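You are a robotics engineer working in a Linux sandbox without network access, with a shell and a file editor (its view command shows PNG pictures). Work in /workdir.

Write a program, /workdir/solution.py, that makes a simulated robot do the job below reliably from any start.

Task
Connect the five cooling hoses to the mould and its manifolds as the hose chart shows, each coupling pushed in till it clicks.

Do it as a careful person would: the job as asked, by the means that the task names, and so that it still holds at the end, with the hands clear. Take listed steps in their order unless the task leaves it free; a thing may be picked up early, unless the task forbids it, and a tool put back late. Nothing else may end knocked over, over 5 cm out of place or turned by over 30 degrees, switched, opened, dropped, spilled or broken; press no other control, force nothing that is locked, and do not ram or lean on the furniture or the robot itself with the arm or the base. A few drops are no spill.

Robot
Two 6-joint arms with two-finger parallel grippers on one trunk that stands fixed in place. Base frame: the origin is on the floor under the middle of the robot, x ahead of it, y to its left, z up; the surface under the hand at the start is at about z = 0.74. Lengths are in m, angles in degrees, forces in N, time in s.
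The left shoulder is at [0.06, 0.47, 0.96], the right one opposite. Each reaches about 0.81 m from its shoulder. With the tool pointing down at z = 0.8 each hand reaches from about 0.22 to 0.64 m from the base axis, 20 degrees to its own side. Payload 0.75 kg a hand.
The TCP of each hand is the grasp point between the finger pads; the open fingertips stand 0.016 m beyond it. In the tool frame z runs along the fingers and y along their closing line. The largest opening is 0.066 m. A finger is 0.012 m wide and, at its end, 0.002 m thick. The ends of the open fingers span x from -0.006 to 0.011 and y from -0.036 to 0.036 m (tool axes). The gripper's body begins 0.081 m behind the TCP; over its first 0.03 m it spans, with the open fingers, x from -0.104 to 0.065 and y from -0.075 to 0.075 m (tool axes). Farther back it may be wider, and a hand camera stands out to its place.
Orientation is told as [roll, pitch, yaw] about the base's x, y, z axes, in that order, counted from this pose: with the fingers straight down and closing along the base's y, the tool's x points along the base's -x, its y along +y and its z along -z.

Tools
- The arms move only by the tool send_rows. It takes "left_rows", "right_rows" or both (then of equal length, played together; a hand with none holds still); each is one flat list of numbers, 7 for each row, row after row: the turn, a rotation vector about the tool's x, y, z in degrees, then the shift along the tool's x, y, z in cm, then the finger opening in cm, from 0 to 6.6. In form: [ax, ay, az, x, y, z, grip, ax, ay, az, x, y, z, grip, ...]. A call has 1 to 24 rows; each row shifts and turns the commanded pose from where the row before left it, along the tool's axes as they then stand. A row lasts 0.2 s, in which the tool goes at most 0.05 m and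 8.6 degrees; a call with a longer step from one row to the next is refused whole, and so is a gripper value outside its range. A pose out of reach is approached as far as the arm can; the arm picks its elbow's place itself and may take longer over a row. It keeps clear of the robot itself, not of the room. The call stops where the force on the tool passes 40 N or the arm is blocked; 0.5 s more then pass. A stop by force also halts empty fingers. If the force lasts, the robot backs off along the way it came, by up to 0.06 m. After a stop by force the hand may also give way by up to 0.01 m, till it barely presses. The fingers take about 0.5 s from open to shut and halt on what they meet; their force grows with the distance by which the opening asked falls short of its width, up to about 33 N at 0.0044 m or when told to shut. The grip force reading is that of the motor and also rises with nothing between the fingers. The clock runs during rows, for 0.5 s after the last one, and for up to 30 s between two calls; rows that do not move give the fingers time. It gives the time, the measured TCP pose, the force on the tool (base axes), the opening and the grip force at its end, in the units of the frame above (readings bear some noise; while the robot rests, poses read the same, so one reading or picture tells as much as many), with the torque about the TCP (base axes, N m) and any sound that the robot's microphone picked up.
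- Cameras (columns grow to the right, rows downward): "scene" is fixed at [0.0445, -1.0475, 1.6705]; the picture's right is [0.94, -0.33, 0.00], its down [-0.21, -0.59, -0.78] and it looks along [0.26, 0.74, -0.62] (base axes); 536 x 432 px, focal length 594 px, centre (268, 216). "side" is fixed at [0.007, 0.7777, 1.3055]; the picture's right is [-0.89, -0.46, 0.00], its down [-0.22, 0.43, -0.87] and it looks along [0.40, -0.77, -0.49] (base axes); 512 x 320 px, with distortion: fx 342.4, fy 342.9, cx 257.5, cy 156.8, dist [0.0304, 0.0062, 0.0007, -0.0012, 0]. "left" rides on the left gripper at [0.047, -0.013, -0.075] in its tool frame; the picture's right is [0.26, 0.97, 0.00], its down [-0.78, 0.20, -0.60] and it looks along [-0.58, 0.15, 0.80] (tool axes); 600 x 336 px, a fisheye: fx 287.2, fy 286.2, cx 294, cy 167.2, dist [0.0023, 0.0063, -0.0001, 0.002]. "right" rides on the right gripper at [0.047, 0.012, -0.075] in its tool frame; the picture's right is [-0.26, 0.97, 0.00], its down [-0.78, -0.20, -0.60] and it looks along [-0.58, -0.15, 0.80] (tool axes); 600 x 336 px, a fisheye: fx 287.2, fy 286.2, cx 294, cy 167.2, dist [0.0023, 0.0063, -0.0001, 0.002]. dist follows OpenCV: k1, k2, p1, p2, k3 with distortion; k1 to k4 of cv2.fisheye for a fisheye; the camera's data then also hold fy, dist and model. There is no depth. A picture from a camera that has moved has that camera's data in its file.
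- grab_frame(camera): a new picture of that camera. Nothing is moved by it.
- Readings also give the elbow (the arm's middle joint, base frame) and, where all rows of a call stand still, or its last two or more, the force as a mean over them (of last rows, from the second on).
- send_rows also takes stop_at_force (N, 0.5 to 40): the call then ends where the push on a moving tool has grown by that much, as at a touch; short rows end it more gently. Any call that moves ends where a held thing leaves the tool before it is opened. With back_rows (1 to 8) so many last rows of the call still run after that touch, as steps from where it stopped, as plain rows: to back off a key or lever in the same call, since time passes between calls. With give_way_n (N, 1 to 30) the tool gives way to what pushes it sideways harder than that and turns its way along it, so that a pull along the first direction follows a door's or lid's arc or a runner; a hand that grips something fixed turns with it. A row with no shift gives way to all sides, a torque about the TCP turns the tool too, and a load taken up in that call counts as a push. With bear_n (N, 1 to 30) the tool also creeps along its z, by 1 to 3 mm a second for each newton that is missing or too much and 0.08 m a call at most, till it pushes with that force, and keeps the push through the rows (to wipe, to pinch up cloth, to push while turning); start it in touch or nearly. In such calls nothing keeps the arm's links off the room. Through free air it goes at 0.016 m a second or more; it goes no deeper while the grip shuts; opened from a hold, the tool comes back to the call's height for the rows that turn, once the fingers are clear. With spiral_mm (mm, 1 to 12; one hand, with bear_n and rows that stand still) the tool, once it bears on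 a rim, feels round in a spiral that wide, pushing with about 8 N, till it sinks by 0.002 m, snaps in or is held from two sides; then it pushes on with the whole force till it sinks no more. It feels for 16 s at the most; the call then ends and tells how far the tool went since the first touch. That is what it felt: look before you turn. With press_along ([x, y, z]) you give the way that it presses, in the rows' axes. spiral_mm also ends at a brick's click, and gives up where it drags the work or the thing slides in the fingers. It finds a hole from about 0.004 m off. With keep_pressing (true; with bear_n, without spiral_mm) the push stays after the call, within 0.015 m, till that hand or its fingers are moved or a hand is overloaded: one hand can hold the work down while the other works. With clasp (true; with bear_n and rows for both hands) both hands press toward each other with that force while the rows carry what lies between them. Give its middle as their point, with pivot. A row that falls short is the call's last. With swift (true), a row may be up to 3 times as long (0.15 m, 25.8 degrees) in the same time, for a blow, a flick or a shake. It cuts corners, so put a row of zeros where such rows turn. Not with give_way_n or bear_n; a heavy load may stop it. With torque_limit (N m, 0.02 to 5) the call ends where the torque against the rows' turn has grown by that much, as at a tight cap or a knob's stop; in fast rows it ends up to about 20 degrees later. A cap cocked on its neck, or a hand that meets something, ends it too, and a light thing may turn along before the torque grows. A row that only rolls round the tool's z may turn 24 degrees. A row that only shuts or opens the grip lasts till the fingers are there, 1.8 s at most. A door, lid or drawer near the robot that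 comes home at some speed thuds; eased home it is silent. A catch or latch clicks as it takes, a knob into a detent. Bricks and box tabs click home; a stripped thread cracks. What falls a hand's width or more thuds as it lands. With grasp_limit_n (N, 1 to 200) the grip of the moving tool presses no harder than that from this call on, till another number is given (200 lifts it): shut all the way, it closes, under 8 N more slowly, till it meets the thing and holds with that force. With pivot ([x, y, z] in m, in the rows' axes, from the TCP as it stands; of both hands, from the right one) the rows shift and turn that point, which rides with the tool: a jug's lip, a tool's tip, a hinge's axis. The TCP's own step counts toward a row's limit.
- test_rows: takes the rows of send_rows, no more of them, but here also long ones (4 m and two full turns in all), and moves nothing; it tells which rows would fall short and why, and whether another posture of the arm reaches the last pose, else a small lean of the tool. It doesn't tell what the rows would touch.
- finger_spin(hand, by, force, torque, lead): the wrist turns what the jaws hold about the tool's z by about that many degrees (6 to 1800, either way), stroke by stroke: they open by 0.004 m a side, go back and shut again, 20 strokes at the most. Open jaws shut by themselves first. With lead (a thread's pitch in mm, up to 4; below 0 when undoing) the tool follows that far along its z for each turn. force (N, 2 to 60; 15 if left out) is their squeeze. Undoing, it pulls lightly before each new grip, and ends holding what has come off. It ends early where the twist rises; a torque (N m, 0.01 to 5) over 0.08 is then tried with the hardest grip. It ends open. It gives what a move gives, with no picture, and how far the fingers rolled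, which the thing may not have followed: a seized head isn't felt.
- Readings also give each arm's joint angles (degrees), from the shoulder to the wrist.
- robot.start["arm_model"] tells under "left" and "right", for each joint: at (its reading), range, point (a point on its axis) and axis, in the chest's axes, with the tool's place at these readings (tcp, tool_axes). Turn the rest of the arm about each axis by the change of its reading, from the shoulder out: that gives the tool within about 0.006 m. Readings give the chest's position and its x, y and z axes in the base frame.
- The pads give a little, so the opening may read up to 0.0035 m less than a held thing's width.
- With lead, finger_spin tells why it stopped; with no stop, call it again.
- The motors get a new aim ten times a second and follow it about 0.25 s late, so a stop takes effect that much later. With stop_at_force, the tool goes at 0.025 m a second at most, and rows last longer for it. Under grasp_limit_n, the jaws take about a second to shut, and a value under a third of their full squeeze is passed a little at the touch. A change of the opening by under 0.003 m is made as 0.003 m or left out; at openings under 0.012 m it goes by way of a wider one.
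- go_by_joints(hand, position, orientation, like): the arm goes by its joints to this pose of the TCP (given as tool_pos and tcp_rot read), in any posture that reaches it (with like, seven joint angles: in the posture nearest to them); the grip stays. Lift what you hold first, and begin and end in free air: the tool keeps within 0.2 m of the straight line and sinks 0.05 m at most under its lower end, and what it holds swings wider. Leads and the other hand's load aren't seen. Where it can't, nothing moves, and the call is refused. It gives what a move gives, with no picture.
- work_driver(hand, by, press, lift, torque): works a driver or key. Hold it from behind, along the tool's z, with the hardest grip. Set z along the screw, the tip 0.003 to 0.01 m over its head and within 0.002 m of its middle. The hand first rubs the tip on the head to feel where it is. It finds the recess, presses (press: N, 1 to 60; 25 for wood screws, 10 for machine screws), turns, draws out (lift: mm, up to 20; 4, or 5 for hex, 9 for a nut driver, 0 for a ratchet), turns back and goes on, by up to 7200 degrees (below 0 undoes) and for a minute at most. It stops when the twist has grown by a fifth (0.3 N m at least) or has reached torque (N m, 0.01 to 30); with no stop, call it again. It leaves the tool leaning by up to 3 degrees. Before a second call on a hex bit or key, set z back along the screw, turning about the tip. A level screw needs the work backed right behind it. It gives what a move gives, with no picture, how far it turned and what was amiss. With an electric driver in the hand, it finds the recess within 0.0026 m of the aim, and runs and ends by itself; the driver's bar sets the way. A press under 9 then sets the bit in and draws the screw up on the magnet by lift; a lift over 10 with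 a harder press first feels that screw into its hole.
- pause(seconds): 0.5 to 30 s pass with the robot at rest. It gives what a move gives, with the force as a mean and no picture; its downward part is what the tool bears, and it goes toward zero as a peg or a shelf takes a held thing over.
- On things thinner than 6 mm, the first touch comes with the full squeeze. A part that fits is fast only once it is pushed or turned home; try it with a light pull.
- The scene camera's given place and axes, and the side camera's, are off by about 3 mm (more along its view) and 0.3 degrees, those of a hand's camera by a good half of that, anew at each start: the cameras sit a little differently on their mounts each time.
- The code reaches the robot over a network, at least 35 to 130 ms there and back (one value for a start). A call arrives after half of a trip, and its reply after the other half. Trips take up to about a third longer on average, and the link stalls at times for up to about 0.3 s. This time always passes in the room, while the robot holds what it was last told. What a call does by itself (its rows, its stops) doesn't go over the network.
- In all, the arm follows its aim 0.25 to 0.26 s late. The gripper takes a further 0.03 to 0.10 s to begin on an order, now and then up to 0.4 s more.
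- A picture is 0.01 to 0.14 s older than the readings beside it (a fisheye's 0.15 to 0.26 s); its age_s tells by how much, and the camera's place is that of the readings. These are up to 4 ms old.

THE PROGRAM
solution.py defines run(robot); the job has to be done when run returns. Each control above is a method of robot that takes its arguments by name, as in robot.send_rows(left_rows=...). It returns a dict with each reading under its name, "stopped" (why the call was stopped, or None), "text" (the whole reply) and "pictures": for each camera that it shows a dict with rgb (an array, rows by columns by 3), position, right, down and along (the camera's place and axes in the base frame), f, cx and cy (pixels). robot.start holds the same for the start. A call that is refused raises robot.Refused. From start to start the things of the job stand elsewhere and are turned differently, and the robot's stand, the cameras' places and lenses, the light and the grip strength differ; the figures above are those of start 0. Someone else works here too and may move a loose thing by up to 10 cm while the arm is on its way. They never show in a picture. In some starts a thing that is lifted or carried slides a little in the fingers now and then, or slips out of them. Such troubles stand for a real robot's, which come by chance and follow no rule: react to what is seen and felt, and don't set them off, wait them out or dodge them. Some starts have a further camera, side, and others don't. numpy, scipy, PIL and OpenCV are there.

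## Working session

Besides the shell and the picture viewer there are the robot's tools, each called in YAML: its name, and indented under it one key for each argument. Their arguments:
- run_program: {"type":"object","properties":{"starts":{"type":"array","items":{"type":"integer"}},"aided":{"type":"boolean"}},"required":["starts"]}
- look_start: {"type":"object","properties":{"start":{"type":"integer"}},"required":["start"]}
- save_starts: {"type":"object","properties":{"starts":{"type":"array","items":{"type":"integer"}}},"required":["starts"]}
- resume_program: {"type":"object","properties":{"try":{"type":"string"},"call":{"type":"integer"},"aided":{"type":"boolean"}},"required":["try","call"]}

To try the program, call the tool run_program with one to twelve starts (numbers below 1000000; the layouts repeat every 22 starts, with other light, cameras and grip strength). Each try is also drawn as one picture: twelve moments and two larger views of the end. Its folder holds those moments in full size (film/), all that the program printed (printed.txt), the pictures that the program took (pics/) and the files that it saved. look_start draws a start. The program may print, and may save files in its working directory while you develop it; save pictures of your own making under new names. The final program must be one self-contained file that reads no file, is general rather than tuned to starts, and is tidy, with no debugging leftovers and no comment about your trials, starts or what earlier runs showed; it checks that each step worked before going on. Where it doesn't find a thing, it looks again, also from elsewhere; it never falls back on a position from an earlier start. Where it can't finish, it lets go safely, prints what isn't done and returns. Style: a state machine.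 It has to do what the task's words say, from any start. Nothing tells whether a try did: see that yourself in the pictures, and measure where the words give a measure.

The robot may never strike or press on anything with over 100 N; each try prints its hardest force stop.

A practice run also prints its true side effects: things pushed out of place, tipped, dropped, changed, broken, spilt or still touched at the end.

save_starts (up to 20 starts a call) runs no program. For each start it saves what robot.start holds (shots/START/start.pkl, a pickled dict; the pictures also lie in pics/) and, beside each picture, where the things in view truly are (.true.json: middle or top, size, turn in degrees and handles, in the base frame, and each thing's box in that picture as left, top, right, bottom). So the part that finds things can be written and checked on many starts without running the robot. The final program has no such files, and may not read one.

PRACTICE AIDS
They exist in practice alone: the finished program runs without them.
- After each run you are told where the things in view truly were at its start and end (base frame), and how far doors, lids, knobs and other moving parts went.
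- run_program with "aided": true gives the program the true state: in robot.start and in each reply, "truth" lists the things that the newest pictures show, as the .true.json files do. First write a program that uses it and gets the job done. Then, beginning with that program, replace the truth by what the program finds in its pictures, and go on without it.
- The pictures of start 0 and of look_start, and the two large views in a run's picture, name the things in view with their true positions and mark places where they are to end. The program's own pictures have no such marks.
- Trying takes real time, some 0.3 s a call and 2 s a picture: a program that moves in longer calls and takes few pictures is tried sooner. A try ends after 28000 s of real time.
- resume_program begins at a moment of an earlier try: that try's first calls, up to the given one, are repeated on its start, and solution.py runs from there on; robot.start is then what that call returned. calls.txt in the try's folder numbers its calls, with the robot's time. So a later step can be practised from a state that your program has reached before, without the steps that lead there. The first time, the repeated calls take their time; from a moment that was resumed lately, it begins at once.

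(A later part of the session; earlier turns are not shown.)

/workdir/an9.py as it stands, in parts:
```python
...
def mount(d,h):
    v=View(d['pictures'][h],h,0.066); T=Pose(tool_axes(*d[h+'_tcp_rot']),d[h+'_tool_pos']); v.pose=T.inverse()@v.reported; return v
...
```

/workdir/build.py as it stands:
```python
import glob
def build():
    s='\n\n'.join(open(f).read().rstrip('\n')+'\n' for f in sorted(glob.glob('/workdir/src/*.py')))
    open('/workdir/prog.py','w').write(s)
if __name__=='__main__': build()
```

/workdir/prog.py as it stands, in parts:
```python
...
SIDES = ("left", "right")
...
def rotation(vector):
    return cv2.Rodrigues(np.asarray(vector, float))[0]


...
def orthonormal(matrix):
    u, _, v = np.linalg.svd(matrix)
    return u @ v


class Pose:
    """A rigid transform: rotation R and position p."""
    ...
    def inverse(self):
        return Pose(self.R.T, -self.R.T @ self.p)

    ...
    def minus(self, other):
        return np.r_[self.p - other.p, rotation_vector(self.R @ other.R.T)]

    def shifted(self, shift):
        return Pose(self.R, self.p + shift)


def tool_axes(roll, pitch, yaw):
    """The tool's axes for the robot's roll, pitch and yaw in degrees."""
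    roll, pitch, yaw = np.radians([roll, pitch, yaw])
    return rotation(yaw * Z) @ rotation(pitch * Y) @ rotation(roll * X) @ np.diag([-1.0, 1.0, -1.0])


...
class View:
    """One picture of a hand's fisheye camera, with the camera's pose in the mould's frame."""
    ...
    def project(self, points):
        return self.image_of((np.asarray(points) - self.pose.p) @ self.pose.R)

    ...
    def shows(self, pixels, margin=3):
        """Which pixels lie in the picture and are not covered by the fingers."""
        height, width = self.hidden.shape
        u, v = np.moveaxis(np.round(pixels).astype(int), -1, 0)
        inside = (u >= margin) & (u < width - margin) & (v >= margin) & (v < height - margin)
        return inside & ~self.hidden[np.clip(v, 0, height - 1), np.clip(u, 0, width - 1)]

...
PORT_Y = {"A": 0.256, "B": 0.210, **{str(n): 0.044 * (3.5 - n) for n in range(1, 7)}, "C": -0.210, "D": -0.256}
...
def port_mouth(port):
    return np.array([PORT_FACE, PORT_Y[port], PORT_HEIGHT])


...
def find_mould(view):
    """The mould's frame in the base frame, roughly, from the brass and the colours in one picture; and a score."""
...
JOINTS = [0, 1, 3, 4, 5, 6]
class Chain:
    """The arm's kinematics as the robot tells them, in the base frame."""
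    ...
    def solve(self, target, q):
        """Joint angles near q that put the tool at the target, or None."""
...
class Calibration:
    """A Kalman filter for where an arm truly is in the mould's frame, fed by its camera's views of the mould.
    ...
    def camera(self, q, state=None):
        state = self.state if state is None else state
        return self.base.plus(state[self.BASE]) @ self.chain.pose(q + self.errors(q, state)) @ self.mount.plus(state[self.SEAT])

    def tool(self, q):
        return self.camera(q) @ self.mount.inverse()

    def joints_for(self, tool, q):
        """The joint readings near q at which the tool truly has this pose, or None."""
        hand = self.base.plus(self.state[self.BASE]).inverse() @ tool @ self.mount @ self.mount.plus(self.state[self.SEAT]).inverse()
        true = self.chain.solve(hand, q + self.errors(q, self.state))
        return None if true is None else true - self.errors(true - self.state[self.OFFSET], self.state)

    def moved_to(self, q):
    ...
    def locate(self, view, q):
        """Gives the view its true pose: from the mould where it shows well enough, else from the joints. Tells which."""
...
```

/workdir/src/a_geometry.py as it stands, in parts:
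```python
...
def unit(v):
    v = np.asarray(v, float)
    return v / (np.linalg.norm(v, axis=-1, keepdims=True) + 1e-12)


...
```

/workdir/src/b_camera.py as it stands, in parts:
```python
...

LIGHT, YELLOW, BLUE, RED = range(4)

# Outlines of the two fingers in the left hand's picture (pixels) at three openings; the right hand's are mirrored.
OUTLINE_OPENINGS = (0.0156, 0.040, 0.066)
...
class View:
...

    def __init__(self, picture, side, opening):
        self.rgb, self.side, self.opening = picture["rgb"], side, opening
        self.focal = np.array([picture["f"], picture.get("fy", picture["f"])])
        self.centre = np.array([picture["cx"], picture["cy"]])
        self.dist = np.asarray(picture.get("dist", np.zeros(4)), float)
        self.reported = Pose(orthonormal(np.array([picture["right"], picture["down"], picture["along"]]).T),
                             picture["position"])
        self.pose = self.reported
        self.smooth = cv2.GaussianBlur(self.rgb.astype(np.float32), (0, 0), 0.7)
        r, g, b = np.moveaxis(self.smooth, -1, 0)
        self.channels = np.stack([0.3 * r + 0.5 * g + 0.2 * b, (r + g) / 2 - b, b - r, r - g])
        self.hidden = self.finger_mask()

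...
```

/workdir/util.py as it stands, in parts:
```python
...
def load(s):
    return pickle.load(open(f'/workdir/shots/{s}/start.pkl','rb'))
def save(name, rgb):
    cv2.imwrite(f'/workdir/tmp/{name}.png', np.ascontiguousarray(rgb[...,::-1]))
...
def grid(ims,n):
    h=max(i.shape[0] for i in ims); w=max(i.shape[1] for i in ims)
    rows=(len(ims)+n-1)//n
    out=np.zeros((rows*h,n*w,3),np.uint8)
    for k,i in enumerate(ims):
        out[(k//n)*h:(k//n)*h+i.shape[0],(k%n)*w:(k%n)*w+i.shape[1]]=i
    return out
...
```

```bash
cd /workdir; cat > an11.py <<'EOF'
from util import *
from prog import *
import time,sys
np.set_printoptions(precision=2,suppress=True,linewidth=200)
s=sys.argv[1]
L=pickle.load(open(f'runs/006_start{s}/log.pkl','rb'))
d=L[0][2]
for h in SIDES:
    ch=Chain(d,h)
    def qof(r):
        T=Pose(tool_axes(*r[h+'_tcp_rot']),r[h+'_tool_pos']); return T,ch.solve(T,np.radians(np.array(r[h+'_joint angles'])[JOINTS]))
    v=View(d['pictures'][h],h,0.066); T,q=qof(d)
    M,sc=find_mould(v); mount=T.inverse()@v.reported; cal=Calibration(ch,M,mount,0.015); cal.moved_to(q); ok=cal.locate(v,q)
    r=d; out=[]
    for e in L[1:]:
        if 't' in e[2]: r=e[2]
        if e[0]=='grab_frame' and e[1]['camera']==h:
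            t=time.time()
            v=View(e[2]['pictures'][h],h,0.066); T,q=qof(r)
            q2=ch.solve(v.reported@mount.inverse(),q)
            cal.moved_to(q2); T0=cal.tool(q2); ok=cal.locate(v,q2); T1=cal.tool(q2)
            dd=T1.minus(T0); 
            print(h,ok,'agree',v.agree,'%.2f'%getattr(v,'share',0),'sur %.1f'%getattr(v,'surprise',0),T1.p*1e3,dd[:3]*1e3,np.degrees(dd[3:]),'dq',np.degrees(np.abs(q2-q).max()).round(2),'t %.1f'%(time.time()-t))
    print(np.degrees(cal.state[6:12]),cal.state[18:21]*1e3)
EOF
python an11.py 0 | cut -c1-150
```

```text
left True agree 348 0.64 sur 7.5 [-224.37  427.1   196.48] [-11.85  -9.69  -0.66] [ 0.47 -0.32 -0.32] dq 0.35 t 1.1
left True agree 131 0.78 sur 2.2 [-165.7   288.29  121.97] [-0.31 -1.74  0.77] [ 0.32  0.   -0.25] dq 0.15 t 0.0
left True agree 248 0.81 sur 11.9 [-154.84  -18.49  179.14] [-0.09  4.79  1.53] [-0.11  0.16  0.29] dq 0.2 t 0.0
left True agree 278 0.69 sur 0.7 [-245.77  307.13  105.58] [ 0.91 -0.8   0.77] [ 0.11 -0.19 -0.1 ] dq 0.23 t 0.0
left True agree 352 0.85 sur 0.4 [-156.84  149.43  182.14] [-0.48 -0.39  0.01] [ 0.09  0.12 -0.09] dq 0.12 t 0.0
left True agree 330 0.83 sur 4.8 [-164.6   -15.66  243.39] [ 1.37  2.34 -1.39] [ 0.14 -0.02  0.31] dq 0.24 t 0.0
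left True agree 100 0.73 sur 0.6 [-147.92  463.55  178.73] [-0.28 -0.14  0.34] [ 0.18 -0.11 -0.36] dq 0.21 t 0.0
left True agree 209 0.75 sur 2.3 [-231.8   -31.97  124.99] [1.01 1.63 0.58] [0.1  0.19 0.37] dq 0.06 t 0.0
left True agree 189 0.79 sur 1.4 [-233.17  134.51  113.34] [-0.43 -0.76 -0.09] [ 0.2  -0.01 -0.26] dq 0.19 t 0.0
left True agree 203 0.74 sur 1.3 [-219.69  389.31  183.06] [ 1.63 -1.14  0.97] [-0.11 -0.3  -0.13] dq 0.13 t 0.0
left True agree 264 0.81 sur 2.9 [-174.41  283.96  149.55] [ 0.19 -2.04  0.58] [-0.05 -0.01 -0.22] dq 0.29 t 0.0
left True agree 230 0.86 sur 3.3 [-190.97  -37.41  140.11] [ 1.44  2.3  -0.27] [0.19 0.15 0.64] dq 0.29 t 0.0
left True agree 100 0.85 sur 2.9 [-107.37  251.07   84.86] [-3.32 -0.06  0.18] [ 0.07  0.38 -0.13] dq 0.08 t 0.0
left True agree 162 0.87 sur 5.1 [-144.69  -39.6    93.42] [-0.91  3.16 -0.59] [0.29 0.54 0.42] dq 0.31 t 0.0
left True agree 103 0.80 sur 5.3 [-135.2   -90.99   69.19] [0.12 2.86 0.52] [0.24 0.47 0.8 ] dq 0.14 t 0.3
left True agree 75 0.80 sur 3.1 [-140.65  214.18   55.72] [-2.82 -0.2  -0.82] [ 0.23  0.25 -0.32] dq 0.15 t 0.0
left True agree 103 0.84 sur 1.2 [-144.06  239.26   71.23] [-1.82  0.39  0.13] [ 0.14  0.25 -0.16] dq 0.08 t 0.0
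left True agree 104 0.73 sur 1.2 [-89.7  243.52  85.9 ] [-1.45 -1.   -0.58] [ 0.06  0.16 -0.26] dq 0.1 t 0.0
left True agree 105 0.79 sur 0.9 [-100.3   182.54   84.08] [-1.33  0.97 -0.07] [0.07 0.25 0.12] dq 0.11 t 0.0
left True agree 86 0.78 sur 2.4 [-98.03 128.45  76.25] [-1.88  1.31 -0.99] [ 0.23  0.3  -0.09] dq 0.09 t 0.0
left True agree 131 0.82 sur 3.1 [-119.92   69.     69.53] [-0.9   2.26 -0.19] [0.17 0.34 0.33] dq 0.1 t 0.0
left True agree 128 0.81 sur 0.6 [-132.31  190.01   89.4 ] [-0.3  -0.1  -0.41] [ 0.01  0.09 -0.23] dq 0.06 t 0.0
left True agree 158 0.82 sur 3.4 [-144.95   -6.12   69.99] [-0.95  2.43 -0.15] [0.24 0.42 0.53] dq 0.09 t 0.0
left True agree 88 0.77 sur 0.9 [-124.52  283.17   88.41] [-1.54 -0.26 -0.23] [ 0.1   0.17 -0.38] dq 0.1 t 0.0
left True agree 93 0.67 sur 2.0 [-78.78 205.17  78.25] [-2.69 -0.23 -1.44] [ 0.22  0.34 -0.24] dq 0.1 t 0.0
left True agree 45 0.88 sur 1.2 [-128.51  291.16   57.4 ] [-1.31 -0.31 -0.58] [ 0.22  0.14 -0.48] dq 0.09 t 0.0
left True agree 120 0.78 sur 1.8 [-111.34  242.48   85.78] [-1.32 -0.56 -0.4 ] [ 0.17  0.12 -0.24] dq 0.12 t 0.0
left True agree 125 0.84 sur 1.0 [-123.11   95.56   76.05] [-0.17  1.66 -0.73] [0.16 0.19 0.11] dq 0.11 t 0.0
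left True agree 98 0.70 sur 1.5 [-82.3  184.06  78.69] [-1.94 -0.37 -0.87] [ 0.13  0.21 -0.22] dq 0.15 t 0.0
left True agree 161 0.76 sur 4.4 [-86.62  43.04  70.03] [-0.53  2.7  -1.11] [0.1  0.34 0.2 ] dq 0.09 t 0.3
left True agree 80 0.84 sur 0.7 [-106.02  101.91   57.49] [-1.01  0.79 -0.52] [ 0.21  0.16 -0.09] dq 0.12 t 0.0
left True agree 103 0.84 sur 0.7 [-95.03 109.12  84.55] [ 0.46 -0.47 -0.12] [-0.14 -0.11 -0.06] dq 0.2 t 0.0
left True agree 101 0.82 sur 0.2 [-99.55 112.54  99.92] [ 0.37 -0.18  0.2 ] [-0.07 -0.06  0.01] dq 0.08 t 0.0
left True agree 106 0.79 sur 0.3 [-104.24   92.13   83.95] [-0.28  0.53 -0.59] [ 0.1   0.06 -0.02] dq 0.14 t 0.0
left True agree 124 0.83 sur 0.5 [-122.19   74.94   80.87] [-0.02  0.42  0.13] [0.05 0.04 0.05] dq 0.07 t 0.0
left True agree 108 0.86 sur 0.6 [-115.63   83.46   62.1 ] [-0.44  0.3  -0.16] [0.03 0.1  0.05] dq 0.21 t 0.0
left True agree 106 0.80 sur 1.8 [-144.56   76.42   50.37] [-0.37  0.46 -0.  ] [0.08 0.08 0.01] dq 0.16 t 0.0
left True agree 108 0.78 sur 0.7 [-102.63   44.17   61.36] [-0.74  1.14 -0.86] [0.11 0.24 0.26] dq 0.19 t 0.0
left True agree 130 0.83 sur 0.6 [-128.87   41.62   68.06] [0.33 0.17 0.05] [-0.    0.02 -0.03] dq 0.13 t 0.0
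left True agree 172 0.84 sur 0.4 [-136.43   25.24   85.16] [ 0.12  0.65 -0.5 ] [0.07 0.08 0.07] dq 0.1 t 0.0
left True agree 178 0.82 sur 0.6 [-151.02   28.84   97.66] [ 0.64 -0.41  0.82] [-0.13 -0.09 -0.04] dq 0.09 t 0.0
left True agree 175 0.84 sur 0.5 [-140.12   32.99   88.53] [-0.21  0.39 -0.09] [0.04 0.08 0.04] dq 0.1 t 0.0
left True agree 163 0.84 sur 0.1 [-139.2    54.57   91.1 ] [-0.02 -0.18 -0.07] [-0.02 -0.01 -0.07] dq 0.1 t 0.0
left True agree 147 0.79 sur 0.4 [-124.07   52.63   84.51] [-0.18  0.51 -0.46] [0.04 0.09 0.09] dq 0.14 t 0.0
left True agree 147 0.84 sur 0.1 [-119.6    55.86   88.22] [ 0.08  0.17 -0.07] [ 0.03 -0.   -0.  ] dq 0.09 t 0.0
[-0.32 -0.68  1.04 -1.43  0.05 -0.68] [-2.6   2.29  1.47]
right True agree 179 0.79 sur 4.0 [-201.69 -292.05  133.2 ] [-5.08  3.54  0.97] [-0.07 -0.02  0.89] dq 0.08 t 1.1
right True agree 247 0.78 sur 4.9 [-134.43  -86.38  221.11] [-2.75 -3.    0.67] [ 0.11  0.07 -0.16] dq 0.13 t 0.0
right True agree 169 0.78 sur 0.6 [-168.92 -178.92  244.06] [ 0.38  0.18 -1.31] [-0.06 -0.07  0.02] dq 0.05 t 0.0
right True agree 104 0.65 sur 1.5 [-241.29 -422.88  202.18] [1.1  1.95 0.61] [-0.07 -0.51  0.37] dq 0.11 t 0.0
right True agree 253 0.80 sur 2.7 [-235.24   43.76  185.6 ] [ 0.65 -2.23  1.44] [-0.14  0.29 -0.56] dq 0.08 t 0.0
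right True agree 208 0.86 sur 2.3 [-188.59 -217.22  115.7 ] [-1.49  0.12  1.84] [-0.09  0.15  0.34] dq 0.05 t 0.0
right True agree 223 0.71 sur 2.4 [-212.34 -479.79  187.24] [-0.63  2.11 -0.95] [-0.4   0.17  0.04] dq 0.16 t 0.0
right True agree 117 0.83 sur 0.8 [-212.76 -255.91  214.7 ] [0.69 1.24 0.16] [ 0.11 -0.16  0.37] dq 0.1 t 0.0
right True agree 217 0.78 sur 1.5 [-174.24 -203.36  219.29] [-0.34  0.73 -0.44] [-0.09  0.15 -0.19] dq 0.1 t 0.0
right True agree 275 0.82 sur 1.9 [-191.88 -311.55  175.38] [1.46 1.25 1.63] [-0.03 -0.25  0.05] dq 0.14 t 0.0
right True agree 156 0.83 sur 1.8 [-142.25 -194.71  125.81] [-2.17 -0.6   0.7 ] [-0.12  0.26  0.05] dq 0.17 t 0.0
right True agree 168 0.86 sur 1.2 [-210.64 -249.27  173.09] [1.36 0.6  0.66] [-0.01 -0.26  0.22] dq 0.04 t 0.0
right True agree 138 0.75 sur 6.7 [-100.65  -64.44   82.41] [-4.19 -2.64 -0.17] [-0.31  0.55 -0.3 ] dq 0.12 t 0.3
right True agree 110 0.74 sur 3.5 [-87.93 -25.61  73.6 ] [-1.72 -2.2  -0.56] [-0.2   0.35 -0.33] dq 0.14 t 0.0
right True agree 129 0.85 sur 2.7 [-123.12 -125.37   80.65] [-2.36 -1.12  0.44] [-0.05  0.42 -0.05] dq 0.07 t 0.0
right True agree 89 0.79 sur 1.4 [-142.31 -171.05   56.08] [-1.26  0.33  0.44] [-0.04  0.18  0.19] dq 0.12 t 0.0
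right True agree 141 0.75 sur 2.2 [-110.58 -152.63   84.29] [-0.92 -0.1  -0.39] [-0.26  0.16 -0.18] dq 0.24 t 0.0
right True agree 125 0.76 sur 14.0 [-99.63   5.72  85.74] [-2.61 -4.09 -0.56] [-0.54  0.93 -0.79] dq 0.07 t 0.4
right True agree 145 0.80 sur 1.7 [-110.29  -83.87   65.32] [-1.74 -0.98 -0.27] [-0.11  0.28 -0.  ] dq 0.12 t 0.0
right True agree 163 0.78 sur 4.2 [-118.02   66.32   86.38] [-0.09 -3.35 -0.97] [-0.36  0.49 -0.67] dq 0.25 t 0.3
right True agree 73 0.79 sur 1.5 [-102.57 -113.87   58.77] [-2.14 -0.97 -0.87] [-0.21  0.35  0.2 ] dq 0.1 t 0.0
right True agree 135 0.84 sur 4.3 [-149.46   37.46   90.45] [ 1.02 -2.42  0.03] [-0.    0.21 -0.37] dq 0.15 t 0.0
right True agree 106 0.80 sur 0.8 [-121.33  -68.14   76.84] [-1.79 -1.11 -0.81] [-0.24  0.38 -0.03] dq 0.14 t 0.0
right True agree 172 0.84 sur 0.2 [-105.79  -80.08   92.01] [-0.5  -0.48 -0.16] [ 0.01  0.15 -0.13] dq 0.32 t 0.0
right True agree 90 0.77 sur 1.1 [-114.22 -197.58   81.92] [-1.42  0.69 -0.36] [-0.11  0.14  0.37] dq 0.07 t 0.0
right True agree 137 0.79 sur 2.3 [-90.04 -68.79  85.57] [-0.95 -2.49 -1.23] [-0.26  0.35 -0.37] dq 0.06 t 0.0
right True agree 81 0.74 sur 1.7 [ -81.78 -213.53   57.14] [-2.43  0.81 -1.03] [-0.15  0.31  0.37] dq 0.11 t 0.0
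right True agree 93 0.85 sur 2.0 [-121.82 -240.97   54.7 ] [-1.58  1.07 -0.56] [-0.14  0.05  0.52] dq 0.25 t 0.0
right True agree 144 0.82 sur 3.0 [-82.87 -48.03  93.32] [-1.29 -2.99 -1.89] [-0.39  0.42 -0.44] dq 0.04 t 0.3
right True agree 180 0.80 sur 3.2 [-117.04  -13.4    75.76] [ 0.25 -1.21  0.29] [ 0.05  0.11 -0.06] dq 0.08 t 0.0
right True agree 85 0.82 sur 0.6 [-122.   -106.14   68.16] [-0.64  0.18 -0.29] [-0.09  0.07  0.21] dq 0.15 t 0.0
right True agree 113 0.82 sur 0.8 [-130.37 -100.76   78.22] [0.33 0.05 0.19] [ 0.02  0.01 -0.03] dq 0.08 t 0.0
right True agree 125 0.81 sur 0.6 [-128.5   -99.67   82.47] [0.22 0.01 0.03] [ 0.03  0.03 -0.01] dq 0.11 t 0.0
right True agree 85 0.83 sur 0.6 [-124.05 -111.4    73.8 ] [-0.35 -0.03 -0.07] [-0.03  0.07  0.03] dq 0.11 t 0.0
right True agree 105 0.83 sur 0.8 [-136.66 -125.03   62.81] [-0.19 -0.12  0.14] [-0.11  0.01  0.11] dq 0.1 t 0.0
right True agree 119 0.82 sur 0.7 [-150.57 -108.01   67.01] [0.22 0.22 0.09] [0.04 0.   0.01] dq 0.06 t 0.0
right True agree 101 0.85 sur 0.7 [-139.25 -107.93   66.64] [-0.36 -0.3  -0.16] [-0.04  0.11 -0.09] dq 0.2 t 0.0
right True agree 140 0.85 sur 1.1 [-163.86 -106.89   55.63] [0.15 0.04 0.3 ] [-0.05 -0.02  0.06] dq 0.08 t 0.0
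right True agree 139 0.84 sur 1.6 [-180.21  -58.54   69.94] [ 0.33 -0.49  0.02] [ 0.01  0.08 -0.18] dq 0.15 t 0.0
right True agree 148 0.89 sur 1.6 [-178.43  -69.69   58.14] [0.08 0.13 0.41] [-0.03  0.01  0.07] dq 0.11 t 0.0
right True agree 119 0.82 sur 1.1 [-159.83  -72.56   61.32] [-0.44 -0.16 -0.35] [-0.09  0.09  0.03] dq 0.08 t 0.0
right True agree 113 0.75 sur 1.5 [-169.74  -84.13   51.64] [0.03 0.03 0.3 ] [-0.    0.03 -0.01] dq 0.18 t 0.0
right True agree 142 0.83 sur 1.1 [-180.87  -93.33   83.59] [0.72 0.34 0.35] [ 0.06 -0.08  0.08] dq 0.07 t 0.0
right True agree 172 0.82 sur 1.0 [-177.84  -98.92   92.47] [ 0.31 -0.03 -0.08] [ 0.01  0.03 -0.02] dq 0.06 t 0.0
right True agree 162 0.86 sur 0.7 [-166.2   -78.79  113.75] [ 0.56 -0.08  0.12] [ 0.04  0.   -0.08] dq 0.02 t 0.0
[-0.52 -0.76  1.2   1.54 -1.47 -3.63] [-3.7  -2.17  0.81]
```

```bash
cd /workdir; cat > an12.py <<'EOF'
from util import *
from prog import *
import time,sys
np.set_printoptions(precision=2,suppress=True,linewidth=200)
for s in (0,1,4):
  L=pickle.load(open(f'runs/006_start{s}/log.pkl','rb'))
  d=L[0][2]
  for h in SIDES:
    ch=Chain(d,h); qp=None; D=[]; E=[]
    for e in L[1:]:
        if e[0]=='send_rows' and h+'_rows' in e[1]:
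            r=e[2]; qj=np.radians(np.array(r[h+'_joint angles'])[JOINTS])
            q=ch.solve(Pose(tool_axes(*r[h+'_tcp_rot']),r[h+'_tool_pos']),qj)
            qc=ch.solve(Pose(e[3][h][1],e[3][h][0]),q)
            if qp is not None and len(e[1][h+'_rows'])<=21: D.append(np.degrees(np.r_[q-qp,qc-q]))
            qp=q; E.append(np.degrees(q-qj))
        if e[0]=='grab_frame' and e[1]['camera']==h and s==0 and len(E)<4: print(e[2]['pictures'][h]['position'],e[2]['pictures'][h]['right'],e[2]['pictures'][h].get('age_s'))
    D=np.array(D); o=[]
    for j in range(6):
        a=D[D[:,j]>0.3,6+j]; b=D[D[:,j]<-0.3,6+j]
        o.append('%5.2f(%.2f) %5.2f(%.2f)'%(np.median(a),a.std(),np.median(b),b.std()))
    print(s,h[0],' | '.join(o)); print('   pose-vs-joint',np.mean(E,0),np.std(E,0))
EOF
python an12.py
```

```text
[0.26 0.48 1.  ] [ 0.51  0.81 -0.3 ] 0.17
0 l  0.00(0.12) -0.05(0.10) |  0.44(0.07) -1.32(0.15) |  0.46(0.24) -0.23(0.14) |  0.07(0.11) -0.21(0.10) |  0.13(0.11) -0.30(0.12) |  0.08(0.15) -0.09(0.11)
   pose-vs-joint [ 0.    0.03 -0.02 -0.01 -0.02  0.01] [0.03 0.04 0.06 0.07 0.06 0.08]
[ 0.27 -0.31  0.95] [-0.09  0.99  0.06] 0.209
0 r  0.22(0.08)  0.04(0.09) |  0.54(0.14) -1.09(0.14) |  0.53(0.17) -0.16(0.22) | -0.54(0.13) -0.88(0.13) |  0.29(0.12) -0.24(0.09) |  0.88(0.13)  0.51(0.12)
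   pose-vs-joint [ 0.01  0.01  0.01 -0.   -0.03  0.01] [0.03 0.04 0.05 0.05 0.06 0.07]
1 l  0.09(0.11)  0.03(0.09) |  0.37(0.14) -1.14(0.12) |  0.58(0.19) -0.30(0.26) | -0.07(0.17) -0.19(0.11) |  0.20(0.14) -0.19(0.13) |  0.37(0.15)  0.11(0.16)
   pose-vs-joint [ 0.    0.01 -0.03  0.01  0.02 -0.  ] [0.03 0.04 0.06 0.06 0.07 0.07]
1 r -0.07(0.06) -0.26(0.06) |  0.40(0.11) -1.34(0.18) |  0.63(0.21) -0.30(0.18) | -0.26(0.08) -0.44(0.04) |  0.19(0.11) -0.24(0.12) |  0.23(0.06) -0.04(0.10)
   pose-vs-joint [-0.    0.    0.02  0.   -0.01  0.01] [0.04 0.04 0.06 0.05 0.06 0.07]
4 l  0.07(0.06) -0.23(0.06) |  0.39(0.10) -1.07(0.08) |  0.53(0.08) -0.36(0.10) |  0.08(0.08) -0.10(0.11) |  0.12(0.09) -0.21(0.09) | -0.02(0.08) -0.29(0.08)
   pose-vs-joint [ 0.02  0.01 -0.02  0.    0.01  0.01] [0.03 0.04 0.05 0.06 0.06 0.07]
4 r  0.06(0.08) -0.07(0.09) |  0.32(0.07) -1.16(0.11) |  0.62(0.09) -0.16(0.06) | -0.60(0.06) -0.90(0.09) | -0.19(0.09) -0.66(0.09) |  0.90(0.10)  0.60(0.12)
   pose-vs-joint [-0.01 -0.04  0.04  0.01 -0.01 -0.02] [0.04 0.04 0.05 0.06 0.06 0.08]
```

```bash
cd /workdir; cat > an13.py <<'EOF'
from util import *
from prog import *
np.set_printoptions(precision=3,suppress=True,linewidth=200)
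for s in (0,4):
  L=pickle.load(open(f'runs/006_start{s}/log.pkl','rb'))
  d=L[0][2]
  for h in SIDES:
    r=d; M=[]
    for e in L:
        if 't' in e[2]: r=e[2]
        if h in e[2].get('pictures',{}):
            p=e[2]['pictures'][h]; C=Pose(orthonormal(np.array([p['right'],p['down'],p['along']]).T),p['position'])
            M.append(Pose(tool_axes(*r[h+'_tcp_rot']),r[h+'_tool_pos']).inverse()@C)
    D=np.array([m.minus(M[0]) for m in M])*[1e3,1e3,1e3,57.3,57.3,57.3]
    print(s,h,M[0].p,D.mean(0),D.std(0))
print({k:(v.tolist() if hasattr(v,'tolist') else v) for k,v in p.items() if k!='rgb'})
EOF
python an13.py; cat shots/0/pics/000_left.json
```

```text
0 left [ 0.046 -0.014 -0.075] [ 0.168  0.314 -0.004  0.003  0.047 -0.055] [0.32  0.256 0.197 0.032 0.031 0.029]
0 right [ 0.048  0.013 -0.075] [-0.007  0.14  -0.005 -0.001 -0.032  0.034] [0.19  0.229 0.215 0.033 0.027 0.027]
4 left [ 0.047 -0.014 -0.076] [-0.302  0.376  0.174  0.025 -0.039 -0.052] [0.247 0.206 0.196 0.029 0.03  0.03 ]
4 right [ 0.048  0.013 -0.075] [-0.017  0.122  0.037 -0.016 -0.053  0.023] [0.181 0.17  0.175 0.033 0.027 0.033]
{'position': [0.2957, -0.1162, 0.8662], 'right': [0.2437, 0.9665, 0.0801], 'down': [0.5333, -0.2026, 0.8213], 'along': [0.81, -0.1574, -0.5648], 'f': 287.2, 'cx': 294.0, 'cy': 167.2, 'fy': 286.2, 'dist': [0.0023, 0.0063, -0.0001, 0.002], 'model': 'fisheye', 'age_s': 0.232}
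{"position": [0.2885, 0.0983, 1.0832], "right": [-0.2511, 0.9679, 0.0131], "down": [0.7813, 0.1946, 0.5931], "along": [0.5715, 0.1591, -0.8051], "f": 287.2, "cx": 294.0, "cy": 167.2, "fy": 286.2, "dist": [0.0023, 0.0063, -0.0001, 0.002], "model": "fisheye", "age_s": 0.193}
```

```bash
cd /workdir; cat > rec.py <<'EOF'
from util import *
from prog import *
np.set_printoptions(precision=2,suppress=True,linewidth=200)
def views(path,sides=SIDES):
    L=pickle.load(open(path,'rb')); d=L[0][2]; out=[]
    for h in sides:
        ch=Chain(d,h); cal=None; r=d
        for e in L:
            if 't' in e[2]: r=e[2]
            if h in e[2].get('pictures',{}):
                v=View(e[2]['pictures'][h],h,r[h+'_opening'])
                T=Pose(tool_axes(*r[h+'_tcp_rot']),r[h+'_tool_pos']); q=ch.solve(T,np.radians(np.array(r[h+'_joint angles'])[JOINTS]))
                if cal is None: cal=Calibration(ch,find_mould(v)[0],T.inverse()@v.reported,0.015)
                cal.moved_to(q); v.ok=cal.locate(v,q); v.tool=cal.tool(q); out.append(v)
    return out
EOF
python - <<'EOF'
import sys; sys.path.insert(0,'/workdir')
from rec import *
V=views('/workdir/runs/006_start1/log.pkl',['left'])
save('a',grid([V[k].rgb for k in (2,3,5,6,8,11)],2))
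for k in (2,3,5,6,8,11): print(V[k].tool.p)
EOF
```

```text
[-0.19  0.11  0.14]
[-0.14  0.15  0.12]
[-0.2   0.14  0.16]
[-0.15 -0.01  0.15]
[-0.19  0.09  0.17]
[-0.18  0.17  0.15]
```

View /workdir/tmp/a.png

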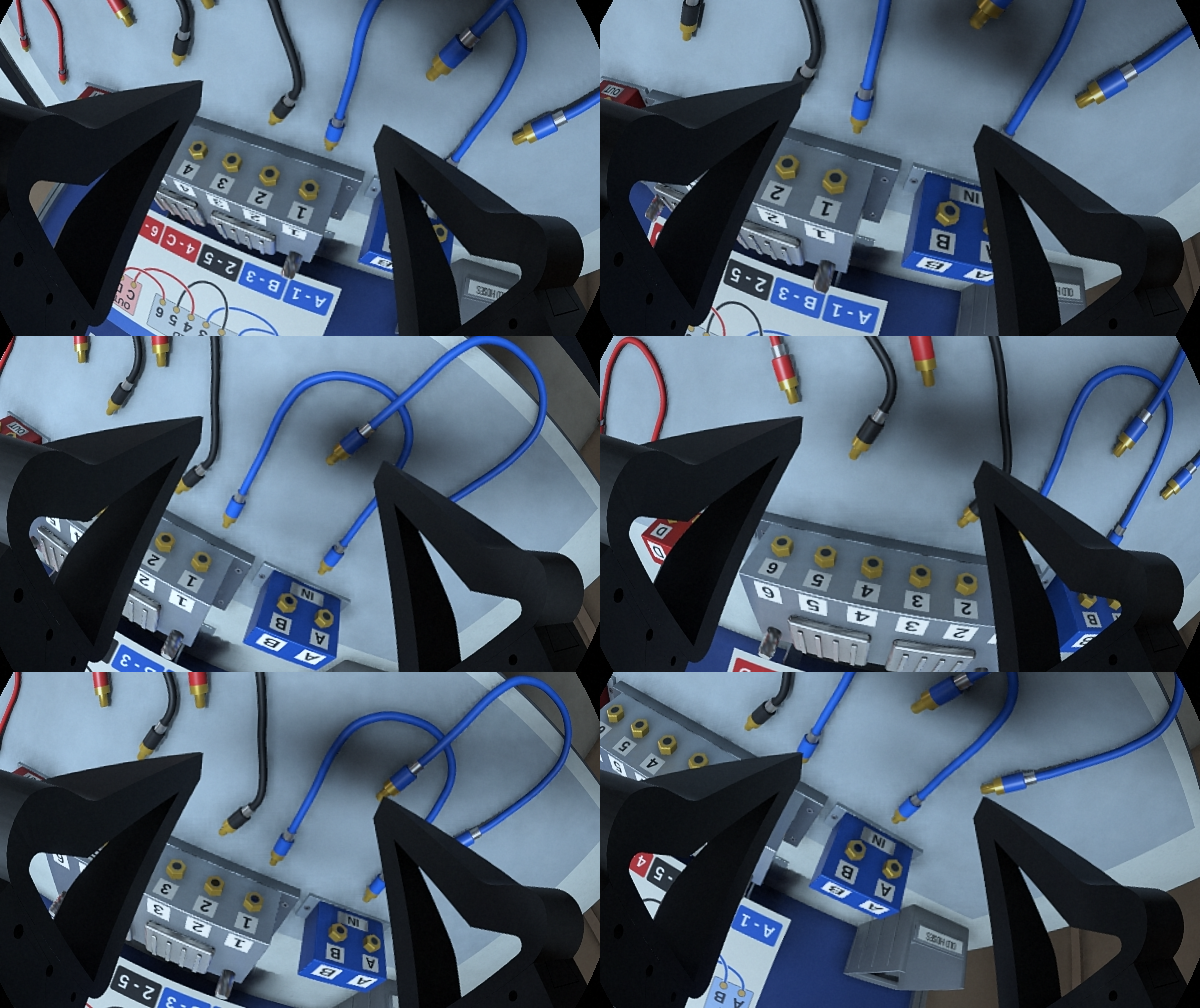

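```bash
cd /workdir; cat > an14.py <<'EOF'
from util import *
from prog import *
np.set_printoptions(precision=2,suppress=True,linewidth=200)
# colour statistics at start pictures: mat colour per camera
for s in range(0,40,3):
  d=load(s); o=[]
  for h in SIDES:
    v=View(d['pictures'][h],h,0.066); T=Pose(tool_axes(*d[h+'_tcp_rot']),d[h+'_tool_pos']); ch=Chain(d,h)
    q=ch.solve(T,np.radians(np.array(d[h+'_joint angles'])[JOINTS]))
    M,sc=find_mould(v); cal=Calibration(ch,M,T.inverse()@v.reported,0.015); ok=cal.locate(v,q)
    def med(P):
        px=v.project(P); k=v.shows(px); px=np.round(px[k]).astype(int); return np.median(v.smooth[px[:,1],px[:,0]],0)
    g=np.mgrid[-0.15:-0.03:0.005,-0.3:0.3:0.005].reshape(2,-1).T
    mat=med(np.c_[g,np.zeros(len(g))])
    br=med(np.array([[-0.005,y+dy,0.059] for y in PORT_Y.values() for dy in (-0.002,0,0.002)]))
    o.append('%s mat %s brass/mat %s'%(h[0],mat.round(),br/mat))
  print(s,*o,sep=' | ')
EOF
python an14.py
```

```text
0 | l mat [149. 147. 145.] brass/mat [0.87 0.66 0.27] | r mat [191. 193. 194.] brass/mat [0.89 0.67 0.29]
3 | l mat [148. 156. 165.] brass/mat [0.91 0.7  0.31] | r mat [150. 153. 158.] brass/mat [0.97 0.71 0.29]
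6 | l mat [153. 158. 167.] brass/mat [0.83 0.64 0.28] | r mat [161. 166. 173.] brass/mat [0.88 0.65 0.29]
9 | l mat [134. 142. 152.] brass/mat [0.9  0.69 0.32] | r mat [114. 127. 139.] brass/mat [0.97 0.72 0.29]
12 | l mat [139. 150. 164.] brass/mat [0.85 0.66 0.3 ] | r mat [109. 123. 137.] brass/mat [1.   0.73 0.29]
15 | l mat [160. 161. 165.] brass/mat [0.89 0.69 0.31] | r mat [164. 169. 178.] brass/mat [0.97 0.73 0.32]
18 | l mat [144. 150. 156.] brass/mat [0.89 0.7  0.33] | r mat [ 99. 106. 111.] brass/mat [0.95 0.7  0.26]
21 | l mat [134. 136. 136.] brass/mat [0.89 0.69 0.3 ] | r mat [155. 159. 161.] brass/mat [0.98 0.76 0.31]
24 | l mat [123. 128. 138.] brass/mat [0.99 0.74 0.36] | r mat [103. 118. 131.] brass/mat [1.02 0.77 0.34]
27 | l mat [135. 141. 146.] brass/mat [0.89 0.7  0.3 ] | r mat [171. 183. 192.] brass/mat [0.96 0.7  0.3 ]
30 | l mat [138. 156. 173.] brass/mat [0.94 0.73 0.33] | r mat [130. 143. 156.] brass/mat [0.98 0.71 0.29]
33 | l mat [129. 128. 125.] brass/mat [0.78 0.61 0.25] | r mat [145. 147. 148.] brass/mat [0.97 0.73 0.28]
36 | l mat [138. 138. 141.] brass/mat [0.86 0.66 0.27] | r mat [152. 154. 156.] brass/mat [0.96 0.71 0.29]
39 | l mat [164. 174. 181.] brass/mat [0.85 0.66 0.3 ] | r mat [155. 157. 161.] brass/mat [0.91 0.68 0.28]
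```

```bash
cd /workdir; cat > src/f_hand.py <<'EOF'
# ---------------------------------------------------------------- moving a hand

JOINT_RANGE = np.radians([(-170, -90, 24, -150, 12, -170), (170, 67, 160, 150, 122, 170)])
WIDE_OPEN = 0.066


class Trouble(Exception):
    """A step did not work out; the job goes on from a safe state."""


def between(a, b, share):
    return a.plus(share * b.minus(a))


def within_range(q):
    return q is not None and bool(np.all((JOINT_RANGE[0] < q) & (q < JOINT_RANGE[1])))


class Hand:
    """One arm with its gripper and camera. All poses are true poses in the mould's frame.

    A joint starts to turn only when its command leads it by its friction's play, so every move is sent with that lead.
    """

    PLAY = np.radians([0.08, 0.77, 0.40, 0.12, 0.21, 0.13])
    SAG = np.radians([0.0, -0.38, 0.15, 0.0, 0.0, 0.0])

    def __init__(self, robot, side):
        self.robot, self.side = robot, side
        self.chain = Chain(robot.start, side)
        self.read(robot.start)
        self.play = -self.SAG
        self.grip = WIDE_OPEN
        self.calibration = None
        self.white = None

    def read(self, reply):
        side = self.side
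        self.reported = Pose(tool_axes(*reply[side + "_tcp_rot"]), reply[side + "_tool_pos"])
        angles = np.radians(np.array(reply[side + "_joint angles"])[JOINTS])
        solved = self.chain.solve(self.reported, angles)
        self.q = angles if solved is None or np.abs(solved - angles).max() > 0.02 else solved
        self.opening, self.text = reply[side + "_opening"], reply.get("text", "")
        self.force = np.array(reply.get(side + "_mean force", reply[side + "_ft_force"]))

    @property
    def pose(self):
        return self.calibration.tool(self.q)

    def look(self):
        """Takes a picture, and corrects the hand's pose by it."""
        view = View(self.robot.grab_frame(camera=self.side)["pictures"][self.side], self.side, self.opening, self.white)
        self.calibration.moved_to(self.q)
        view.located = self.calibration.locate(view, self.q)
        return view

    def joints_along(self, poses, q):
        """The joint angles for a chain of poses, or None if one is out of reach."""
        path = []
        for pose in poses:
            q = self.calibration.joints_for(pose, q)
            if not within_range(q):
                return None
            path.append(q)
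        return path

    def steps_through(self, targets, pace):
        """One pose for each row on the way through the targets, gentle at both ends."""
        corners = [self.pose, *targets]
        gaps = [b.minus(a) for a, b in zip(corners, corners[1:])]
        marks = np.cumsum([0] + [max(np.linalg.norm(gap[:3]) / pace, np.linalg.norm(gap[3:]) / (3.4 * pace), 1e-6) for gap in gaps])
        speeds = [0.5, 0.25, 0.1]
        while sum(speeds) < marks[-1]:
            speeds.insert(min(1, len(speeds) - 3), 1.0 if len(speeds) > 3 else 0.5)
        poses = []
        for mark in np.cumsum(speeds) / sum(speeds) * marks[-1]:
            k = min(np.searchsorted(marks, mark), len(gaps)) - 1
            poses.append(between(corners[k], corners[k + 1], (mark - marks[k]) / (marks[k + 1] - marks[k])))
        return poses

    def go(self, *targets, grip=None, pace=0.032, **options):
        """Moves in straight lines through the targets. Gives the reason for an early stop, or None."""
        path = self.joints_along(self.steps_through(targets, pace), self.q)
        if path is None:
            raise Trouble("a pose is out of the %s arm's reach" % self.side)
        return self.follow(path, grip, **options)

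    def follow(self, path, grip=None, **options):
        self.grip = self.grip if grip is None else grip
        q, play = self.q, self.play
        aim, rows, aims = self.chain.pose(q + self.SAG + play), [], []
        for goal in path:
            play = np.clip(play + 12 * (goal - q), -self.PLAY, self.PLAY)
            q, last, aim = goal, aim, self.chain.pose(goal + self.SAG + play)
            gap = aim.minus(last)
            count = int(max(np.linalg.norm(gap[:3]) / 0.048, np.linalg.norm(gap[3:]) / 0.145)) + 1
            for k in range(count):
                axes = between(last, aim, k / count).R.T
                rows.append(np.r_[np.degrees(axes @ gap[3:]), 100 * axes @ gap[:3]] / count)
                aims.append(goal + play)
        stopped = None
        for k in range(0, len(rows), 23):
            before, final = self.q, k + 23 >= len(rows)
            stopped = self.send(rows[k:k + 23] + [np.zeros(6)] * final, **options)
            if stopped:
                self.play = np.zeros(6)
                break
            self.play = np.clip(aims[min(k + 22, len(rows) - 1)] - self.q, -self.PLAY, self.PLAY)
        return stopped

    def send(self, rows, **options):
        flat = [float(number) for row in rows for number in (*row, 100 * self.grip)]
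        reply = self.robot.send_rows(**{self.side + "_rows": flat}, **options)
        self.read(reply)
        return reply["stopped"]

    def set_grip(self, grip, **options):
        self.grip = grip
        return self.send([np.zeros(6)] * 3, **options)
EOF
python - <<'EOF'
import re
p='/workdir/src/b_camera.py'; s=open(p).read()
s=s.replace('def __init__(self, picture, side, opening):','def __init__(self, picture, side, opening, white=None):')
s=s.replace('''        r, g, b = np.moveaxis(self.smooth, -1, 0)
''','''        if white is not None:
            self.smooth *= (MAT_LEVEL / white).astype(np.float32)
        r, g, b = np.moveaxis(self.smooth, -1, 0)
''')
s=s.replace('LIGHT, YELLOW, BLUE, RED = range(4)\n','LIGHT, YELLOW, BLUE, RED = range(4)\nMAT_LEVEL = 150.0\n')
open(p,'w').write(s)
EOF
cat > src/e_coupling.py <<'EOF'
# ---------------------------------------------------------------- couplings
# Places along a coupling's axis count from its middle toward its nose.

TAIL, SLEEVE_END, COLLAR_START, COLLAR_END, NOSE_TIP = -0.026, -0.016, 0.0045, 0.0125, 0.026
SLEEVE_RADIUS, NOSE_RADIUS, FERRULE_RADIUS, HOSE_RADIUS = 0.0076, 0.004, 0.00525, 0.004
COLOURS = ("blue", "black", "red")
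COLOUR_STEP = {"blue": (BLUE, -1), "black": (LIGHT, 1), "red": (RED, -1)}


class Coupling:
    """A coupling's colour, middle and axis."""

    def __init__(self, colour, middle, axis):
        self.colour, self.middle, self.axis = colour, np.asarray(middle, float), unit(axis)

    def at(self, place):
        return self.middle + np.multiply.outer(place, self.axis)

    def moved(self, pose):
        return Coupling(self.colour, pose(self.middle), pose.R @ self.axis)

    def plus(self, twist):
        return Coupling(self.colour, self.middle + twist[:3], self.axis + twist[3:])

    def outline(self, eye):
        """Edge points as seen from the eye: points, tangents, outward directions, and the colour step at each."""
        step = COLOUR_STEP[self.colour]
        sight = eye - self.middle
        lengthwise = sight @ self.axis
        front = sight - lengthwise * self.axis
        distance, front = np.linalg.norm(front), unit(front)
        flank = np.cross(self.axis, front)
        rows = []
        for places, radius, kind in (((-14, -11, -8, -5, -2, 1, 3), SLEEVE_RADIUS, step), ((6.5, 8.5, 10.5), SLEEVE_RADIUS, (YELLOW, -1)),
                                     ((15, 17, 19, 21, 23), NOSE_RADIUS, (YELLOW, -1))):
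            sine = min(radius / distance, 0.9)
            for place, sign in itertools.product(np.array(places) / 1000, (1, -1)):
                covered = radius == NOSE_RADIUS and (place - COLLAR_END) * distance < -lengthwise * 0.0064
                if not covered:
                    outward = sine * front + sign * math.sqrt(1 - sine ** 2) * flank
                    rows.append((*self.at(place) + radius * outward, *self.axis, *outward, *kind))
        for angle in np.radians([-50, -25, 0, 25, 50]):
            radial, tangent = math.cos(angle) * front + math.sin(angle) * flank, math.cos(angle) * flank - math.sin(angle) * front
            rows.append((*self.at(COLLAR_START) + SLEEVE_RADIUS * radial, *tangent, *self.axis, *(step if self.colour == "red" else (YELLOW, 1))))
            rows.append((*self.at(SLEEVE_END) + SLEEVE_RADIUS * radial, *tangent, *-self.axis, *step))
        rows = np.array(rows)
        return rows[:, :3], rows[:, 3:6], rows[:, 6:9], rows[:, 9].astype(int), rows[:, 10]
EOF
python build.py
cat > devrun.py <<'EOF'
import pickle, sys, numpy as np
np.set_printoptions(precision=2,suppress=True,linewidth=200)
class Rec:
    def __init__(s,robot):
        s.robot=robot; s.start=robot.start; s.Refused=robot.Refused; s.LOG=[['start',{},robot.start,None]]
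    def __getattr__(s,name):
        def f(**k):
            r=getattr(s.robot,name)(**k); s.LOG.append([name,k,r,None]); return r
        return f
    def save(s): pickle.dump(s.LOG,open('log.pkl','wb'))
EOF
python - <<'EOF'
import sys; sys.path.insert(0,'/workdir')
from rec import *
V=views('/workdir/runs/006_start0/log.pkl',['left'])
# mould origin guess from truth
c=Coupling('blue',[0.439-0.532,0.144-0.0,0.008],[np.cos(np.radians(-5)),np.sin(np.radians(-5)),0])
ims=[]
for v in V[:31]:
    px=v.project(c.middle)
    if v.shows(px) and len(ims)<8:
        P=c.outline(v.pose.p)[0]; u=v.project(P); x0,y0=int(px[0])-40,int(px[1])-40
        im=up(cv2.copyMakeBorder(v.rgb,40,40,40,40,0)[y0+40:y0+120,x0+40:x0+120],4).copy()
        for a in u: cv2.circle(im,tuple(np.round((a-[x0,y0]+0.5)*4-0.5).astype(int)),1,(0,255,0),-1)
        ims.append(im)
save('a',grid(ims,4))
EOF
```

```text
(no output)
```

View /workdir/tmp/a.png

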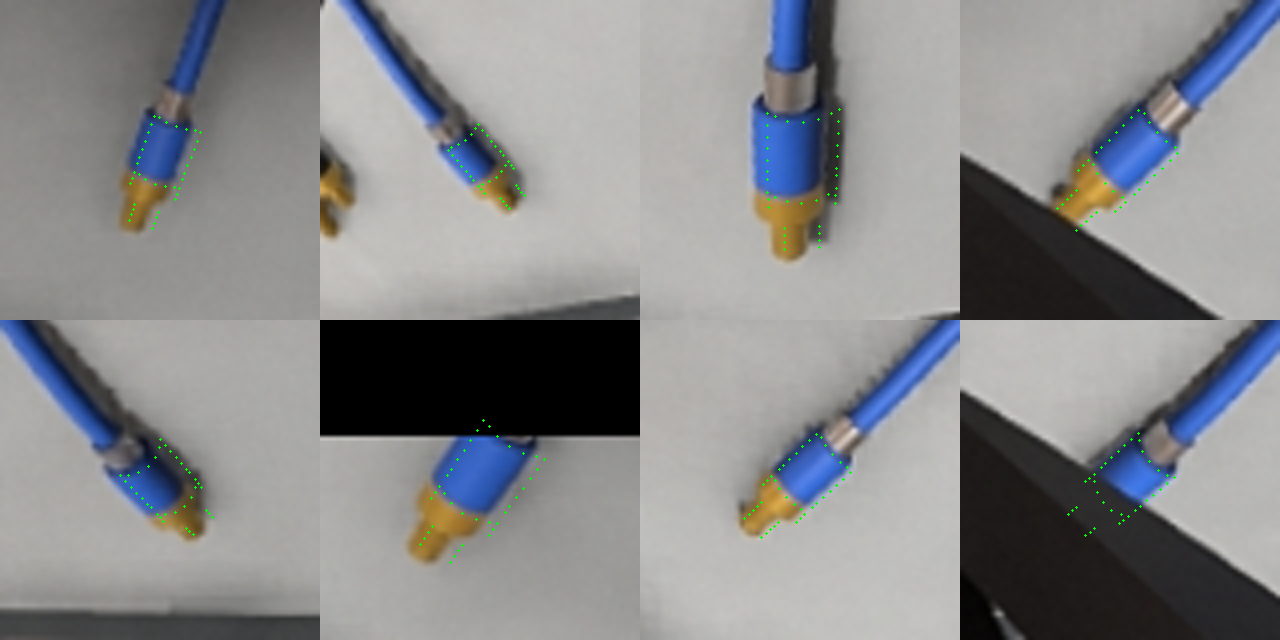

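```bash
cd /workdir; cat > solution.py <<'EOF'
import sys; sys.path.insert(0,'/workdir')
from prog import *
from devrun import Rec
def setup(robot):
    H={}
    for h in SIDES:
        a=Hand(robot,h); v=View(robot.start['pictures'][h],h,0.066)
        a.calibration=Calibration(a.chain,find_mould(v)[0],a.reported.inverse()@v.reported,0.015); a.calibration.moved_to(a.q); a.calibration.locate(v,a.q); H[h]=a
    return H
def rep(n,a,T=None):
    print(n,a.pose.p*1e3,'err',None if T is None else a.pose.minus(T)*[1e3,1e3,1e3,57.3,57.3,57.3],'F',a.force,'open',a.opening,'play',np.degrees(a.play))
def run(robot):
    robot=Rec(robot)
    try: go(robot)
    finally: robot.save()
def go(robot):
    H=setup(robot); L,R=H['left'],H['right']
    R.go(Pose(tool_axes(0,0,0),[-0.2,-0.42,0.26]))
    Rg=tool_axes(0,-25,-5); c=Coupling('blue',[-0.093,0.141,0.0076],rotation(np.radians(-5)*Z)@X)
    G=Pose(Rg,c.at(-0.006)-0.011*Rg[:,2])
    T=G.shifted(0.06*Z); L.go(T,grip=0.034); rep('hover',L,T); L.look(); rep('hover',L,T)
    T=G.shifted(0.02*Z); L.go(T); rep('low',L,T); L.look(); rep('low',L,T)
    L.go(G,pace=0.012); rep('down',L,G); L.look(); rep('down',L,G)
    L.set_grip(0); rep('shut',L,G); print(L.text); L.look()
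    T=G.shifted(0.045*Z); L.go(T,pace=0.02); rep('lift',L,T); L.look(); rep('lift',L,T); robot.grab_frame(camera='scene'); robot.grab_frame(camera='side')
    Rp=tool_axes(0,-25,0)
    def at(gap,dy=0,dz=0): return Pose(Rp,port_mouth('1')+[-gap-0.032,dy,dz]-0.011*Rp[:,2])
    for gap in (0.03,0.012,0.005,0.005):
        T=at(gap); L.go(T,pace=0.02); rep('gap',L,T); L.look(); rep('gap',L,T)
    robot.grab_frame(camera='scene'); robot.grab_frame(camera='side')
    for gap in (0.0,-0.004,-0.008,-0.012,-0.016,-0.02):
        T=at(gap); s=L.go(T,pace=0.01); rep('in',L,T); print(s,L.text[-200:].replace('\n','|')); L.look(); rep('in',L,T)
    robot.grab_frame(camera='scene'); robot.grab_frame(camera='side')
    L.set_grip(0.028); L.look(); L.go(L.pose.shifted([-0.02,0,0.05])); L.look();  robot.grab_frame(camera='scene'); robot.grab_frame(camera='side')
EOF
```

```text
(no output)
```

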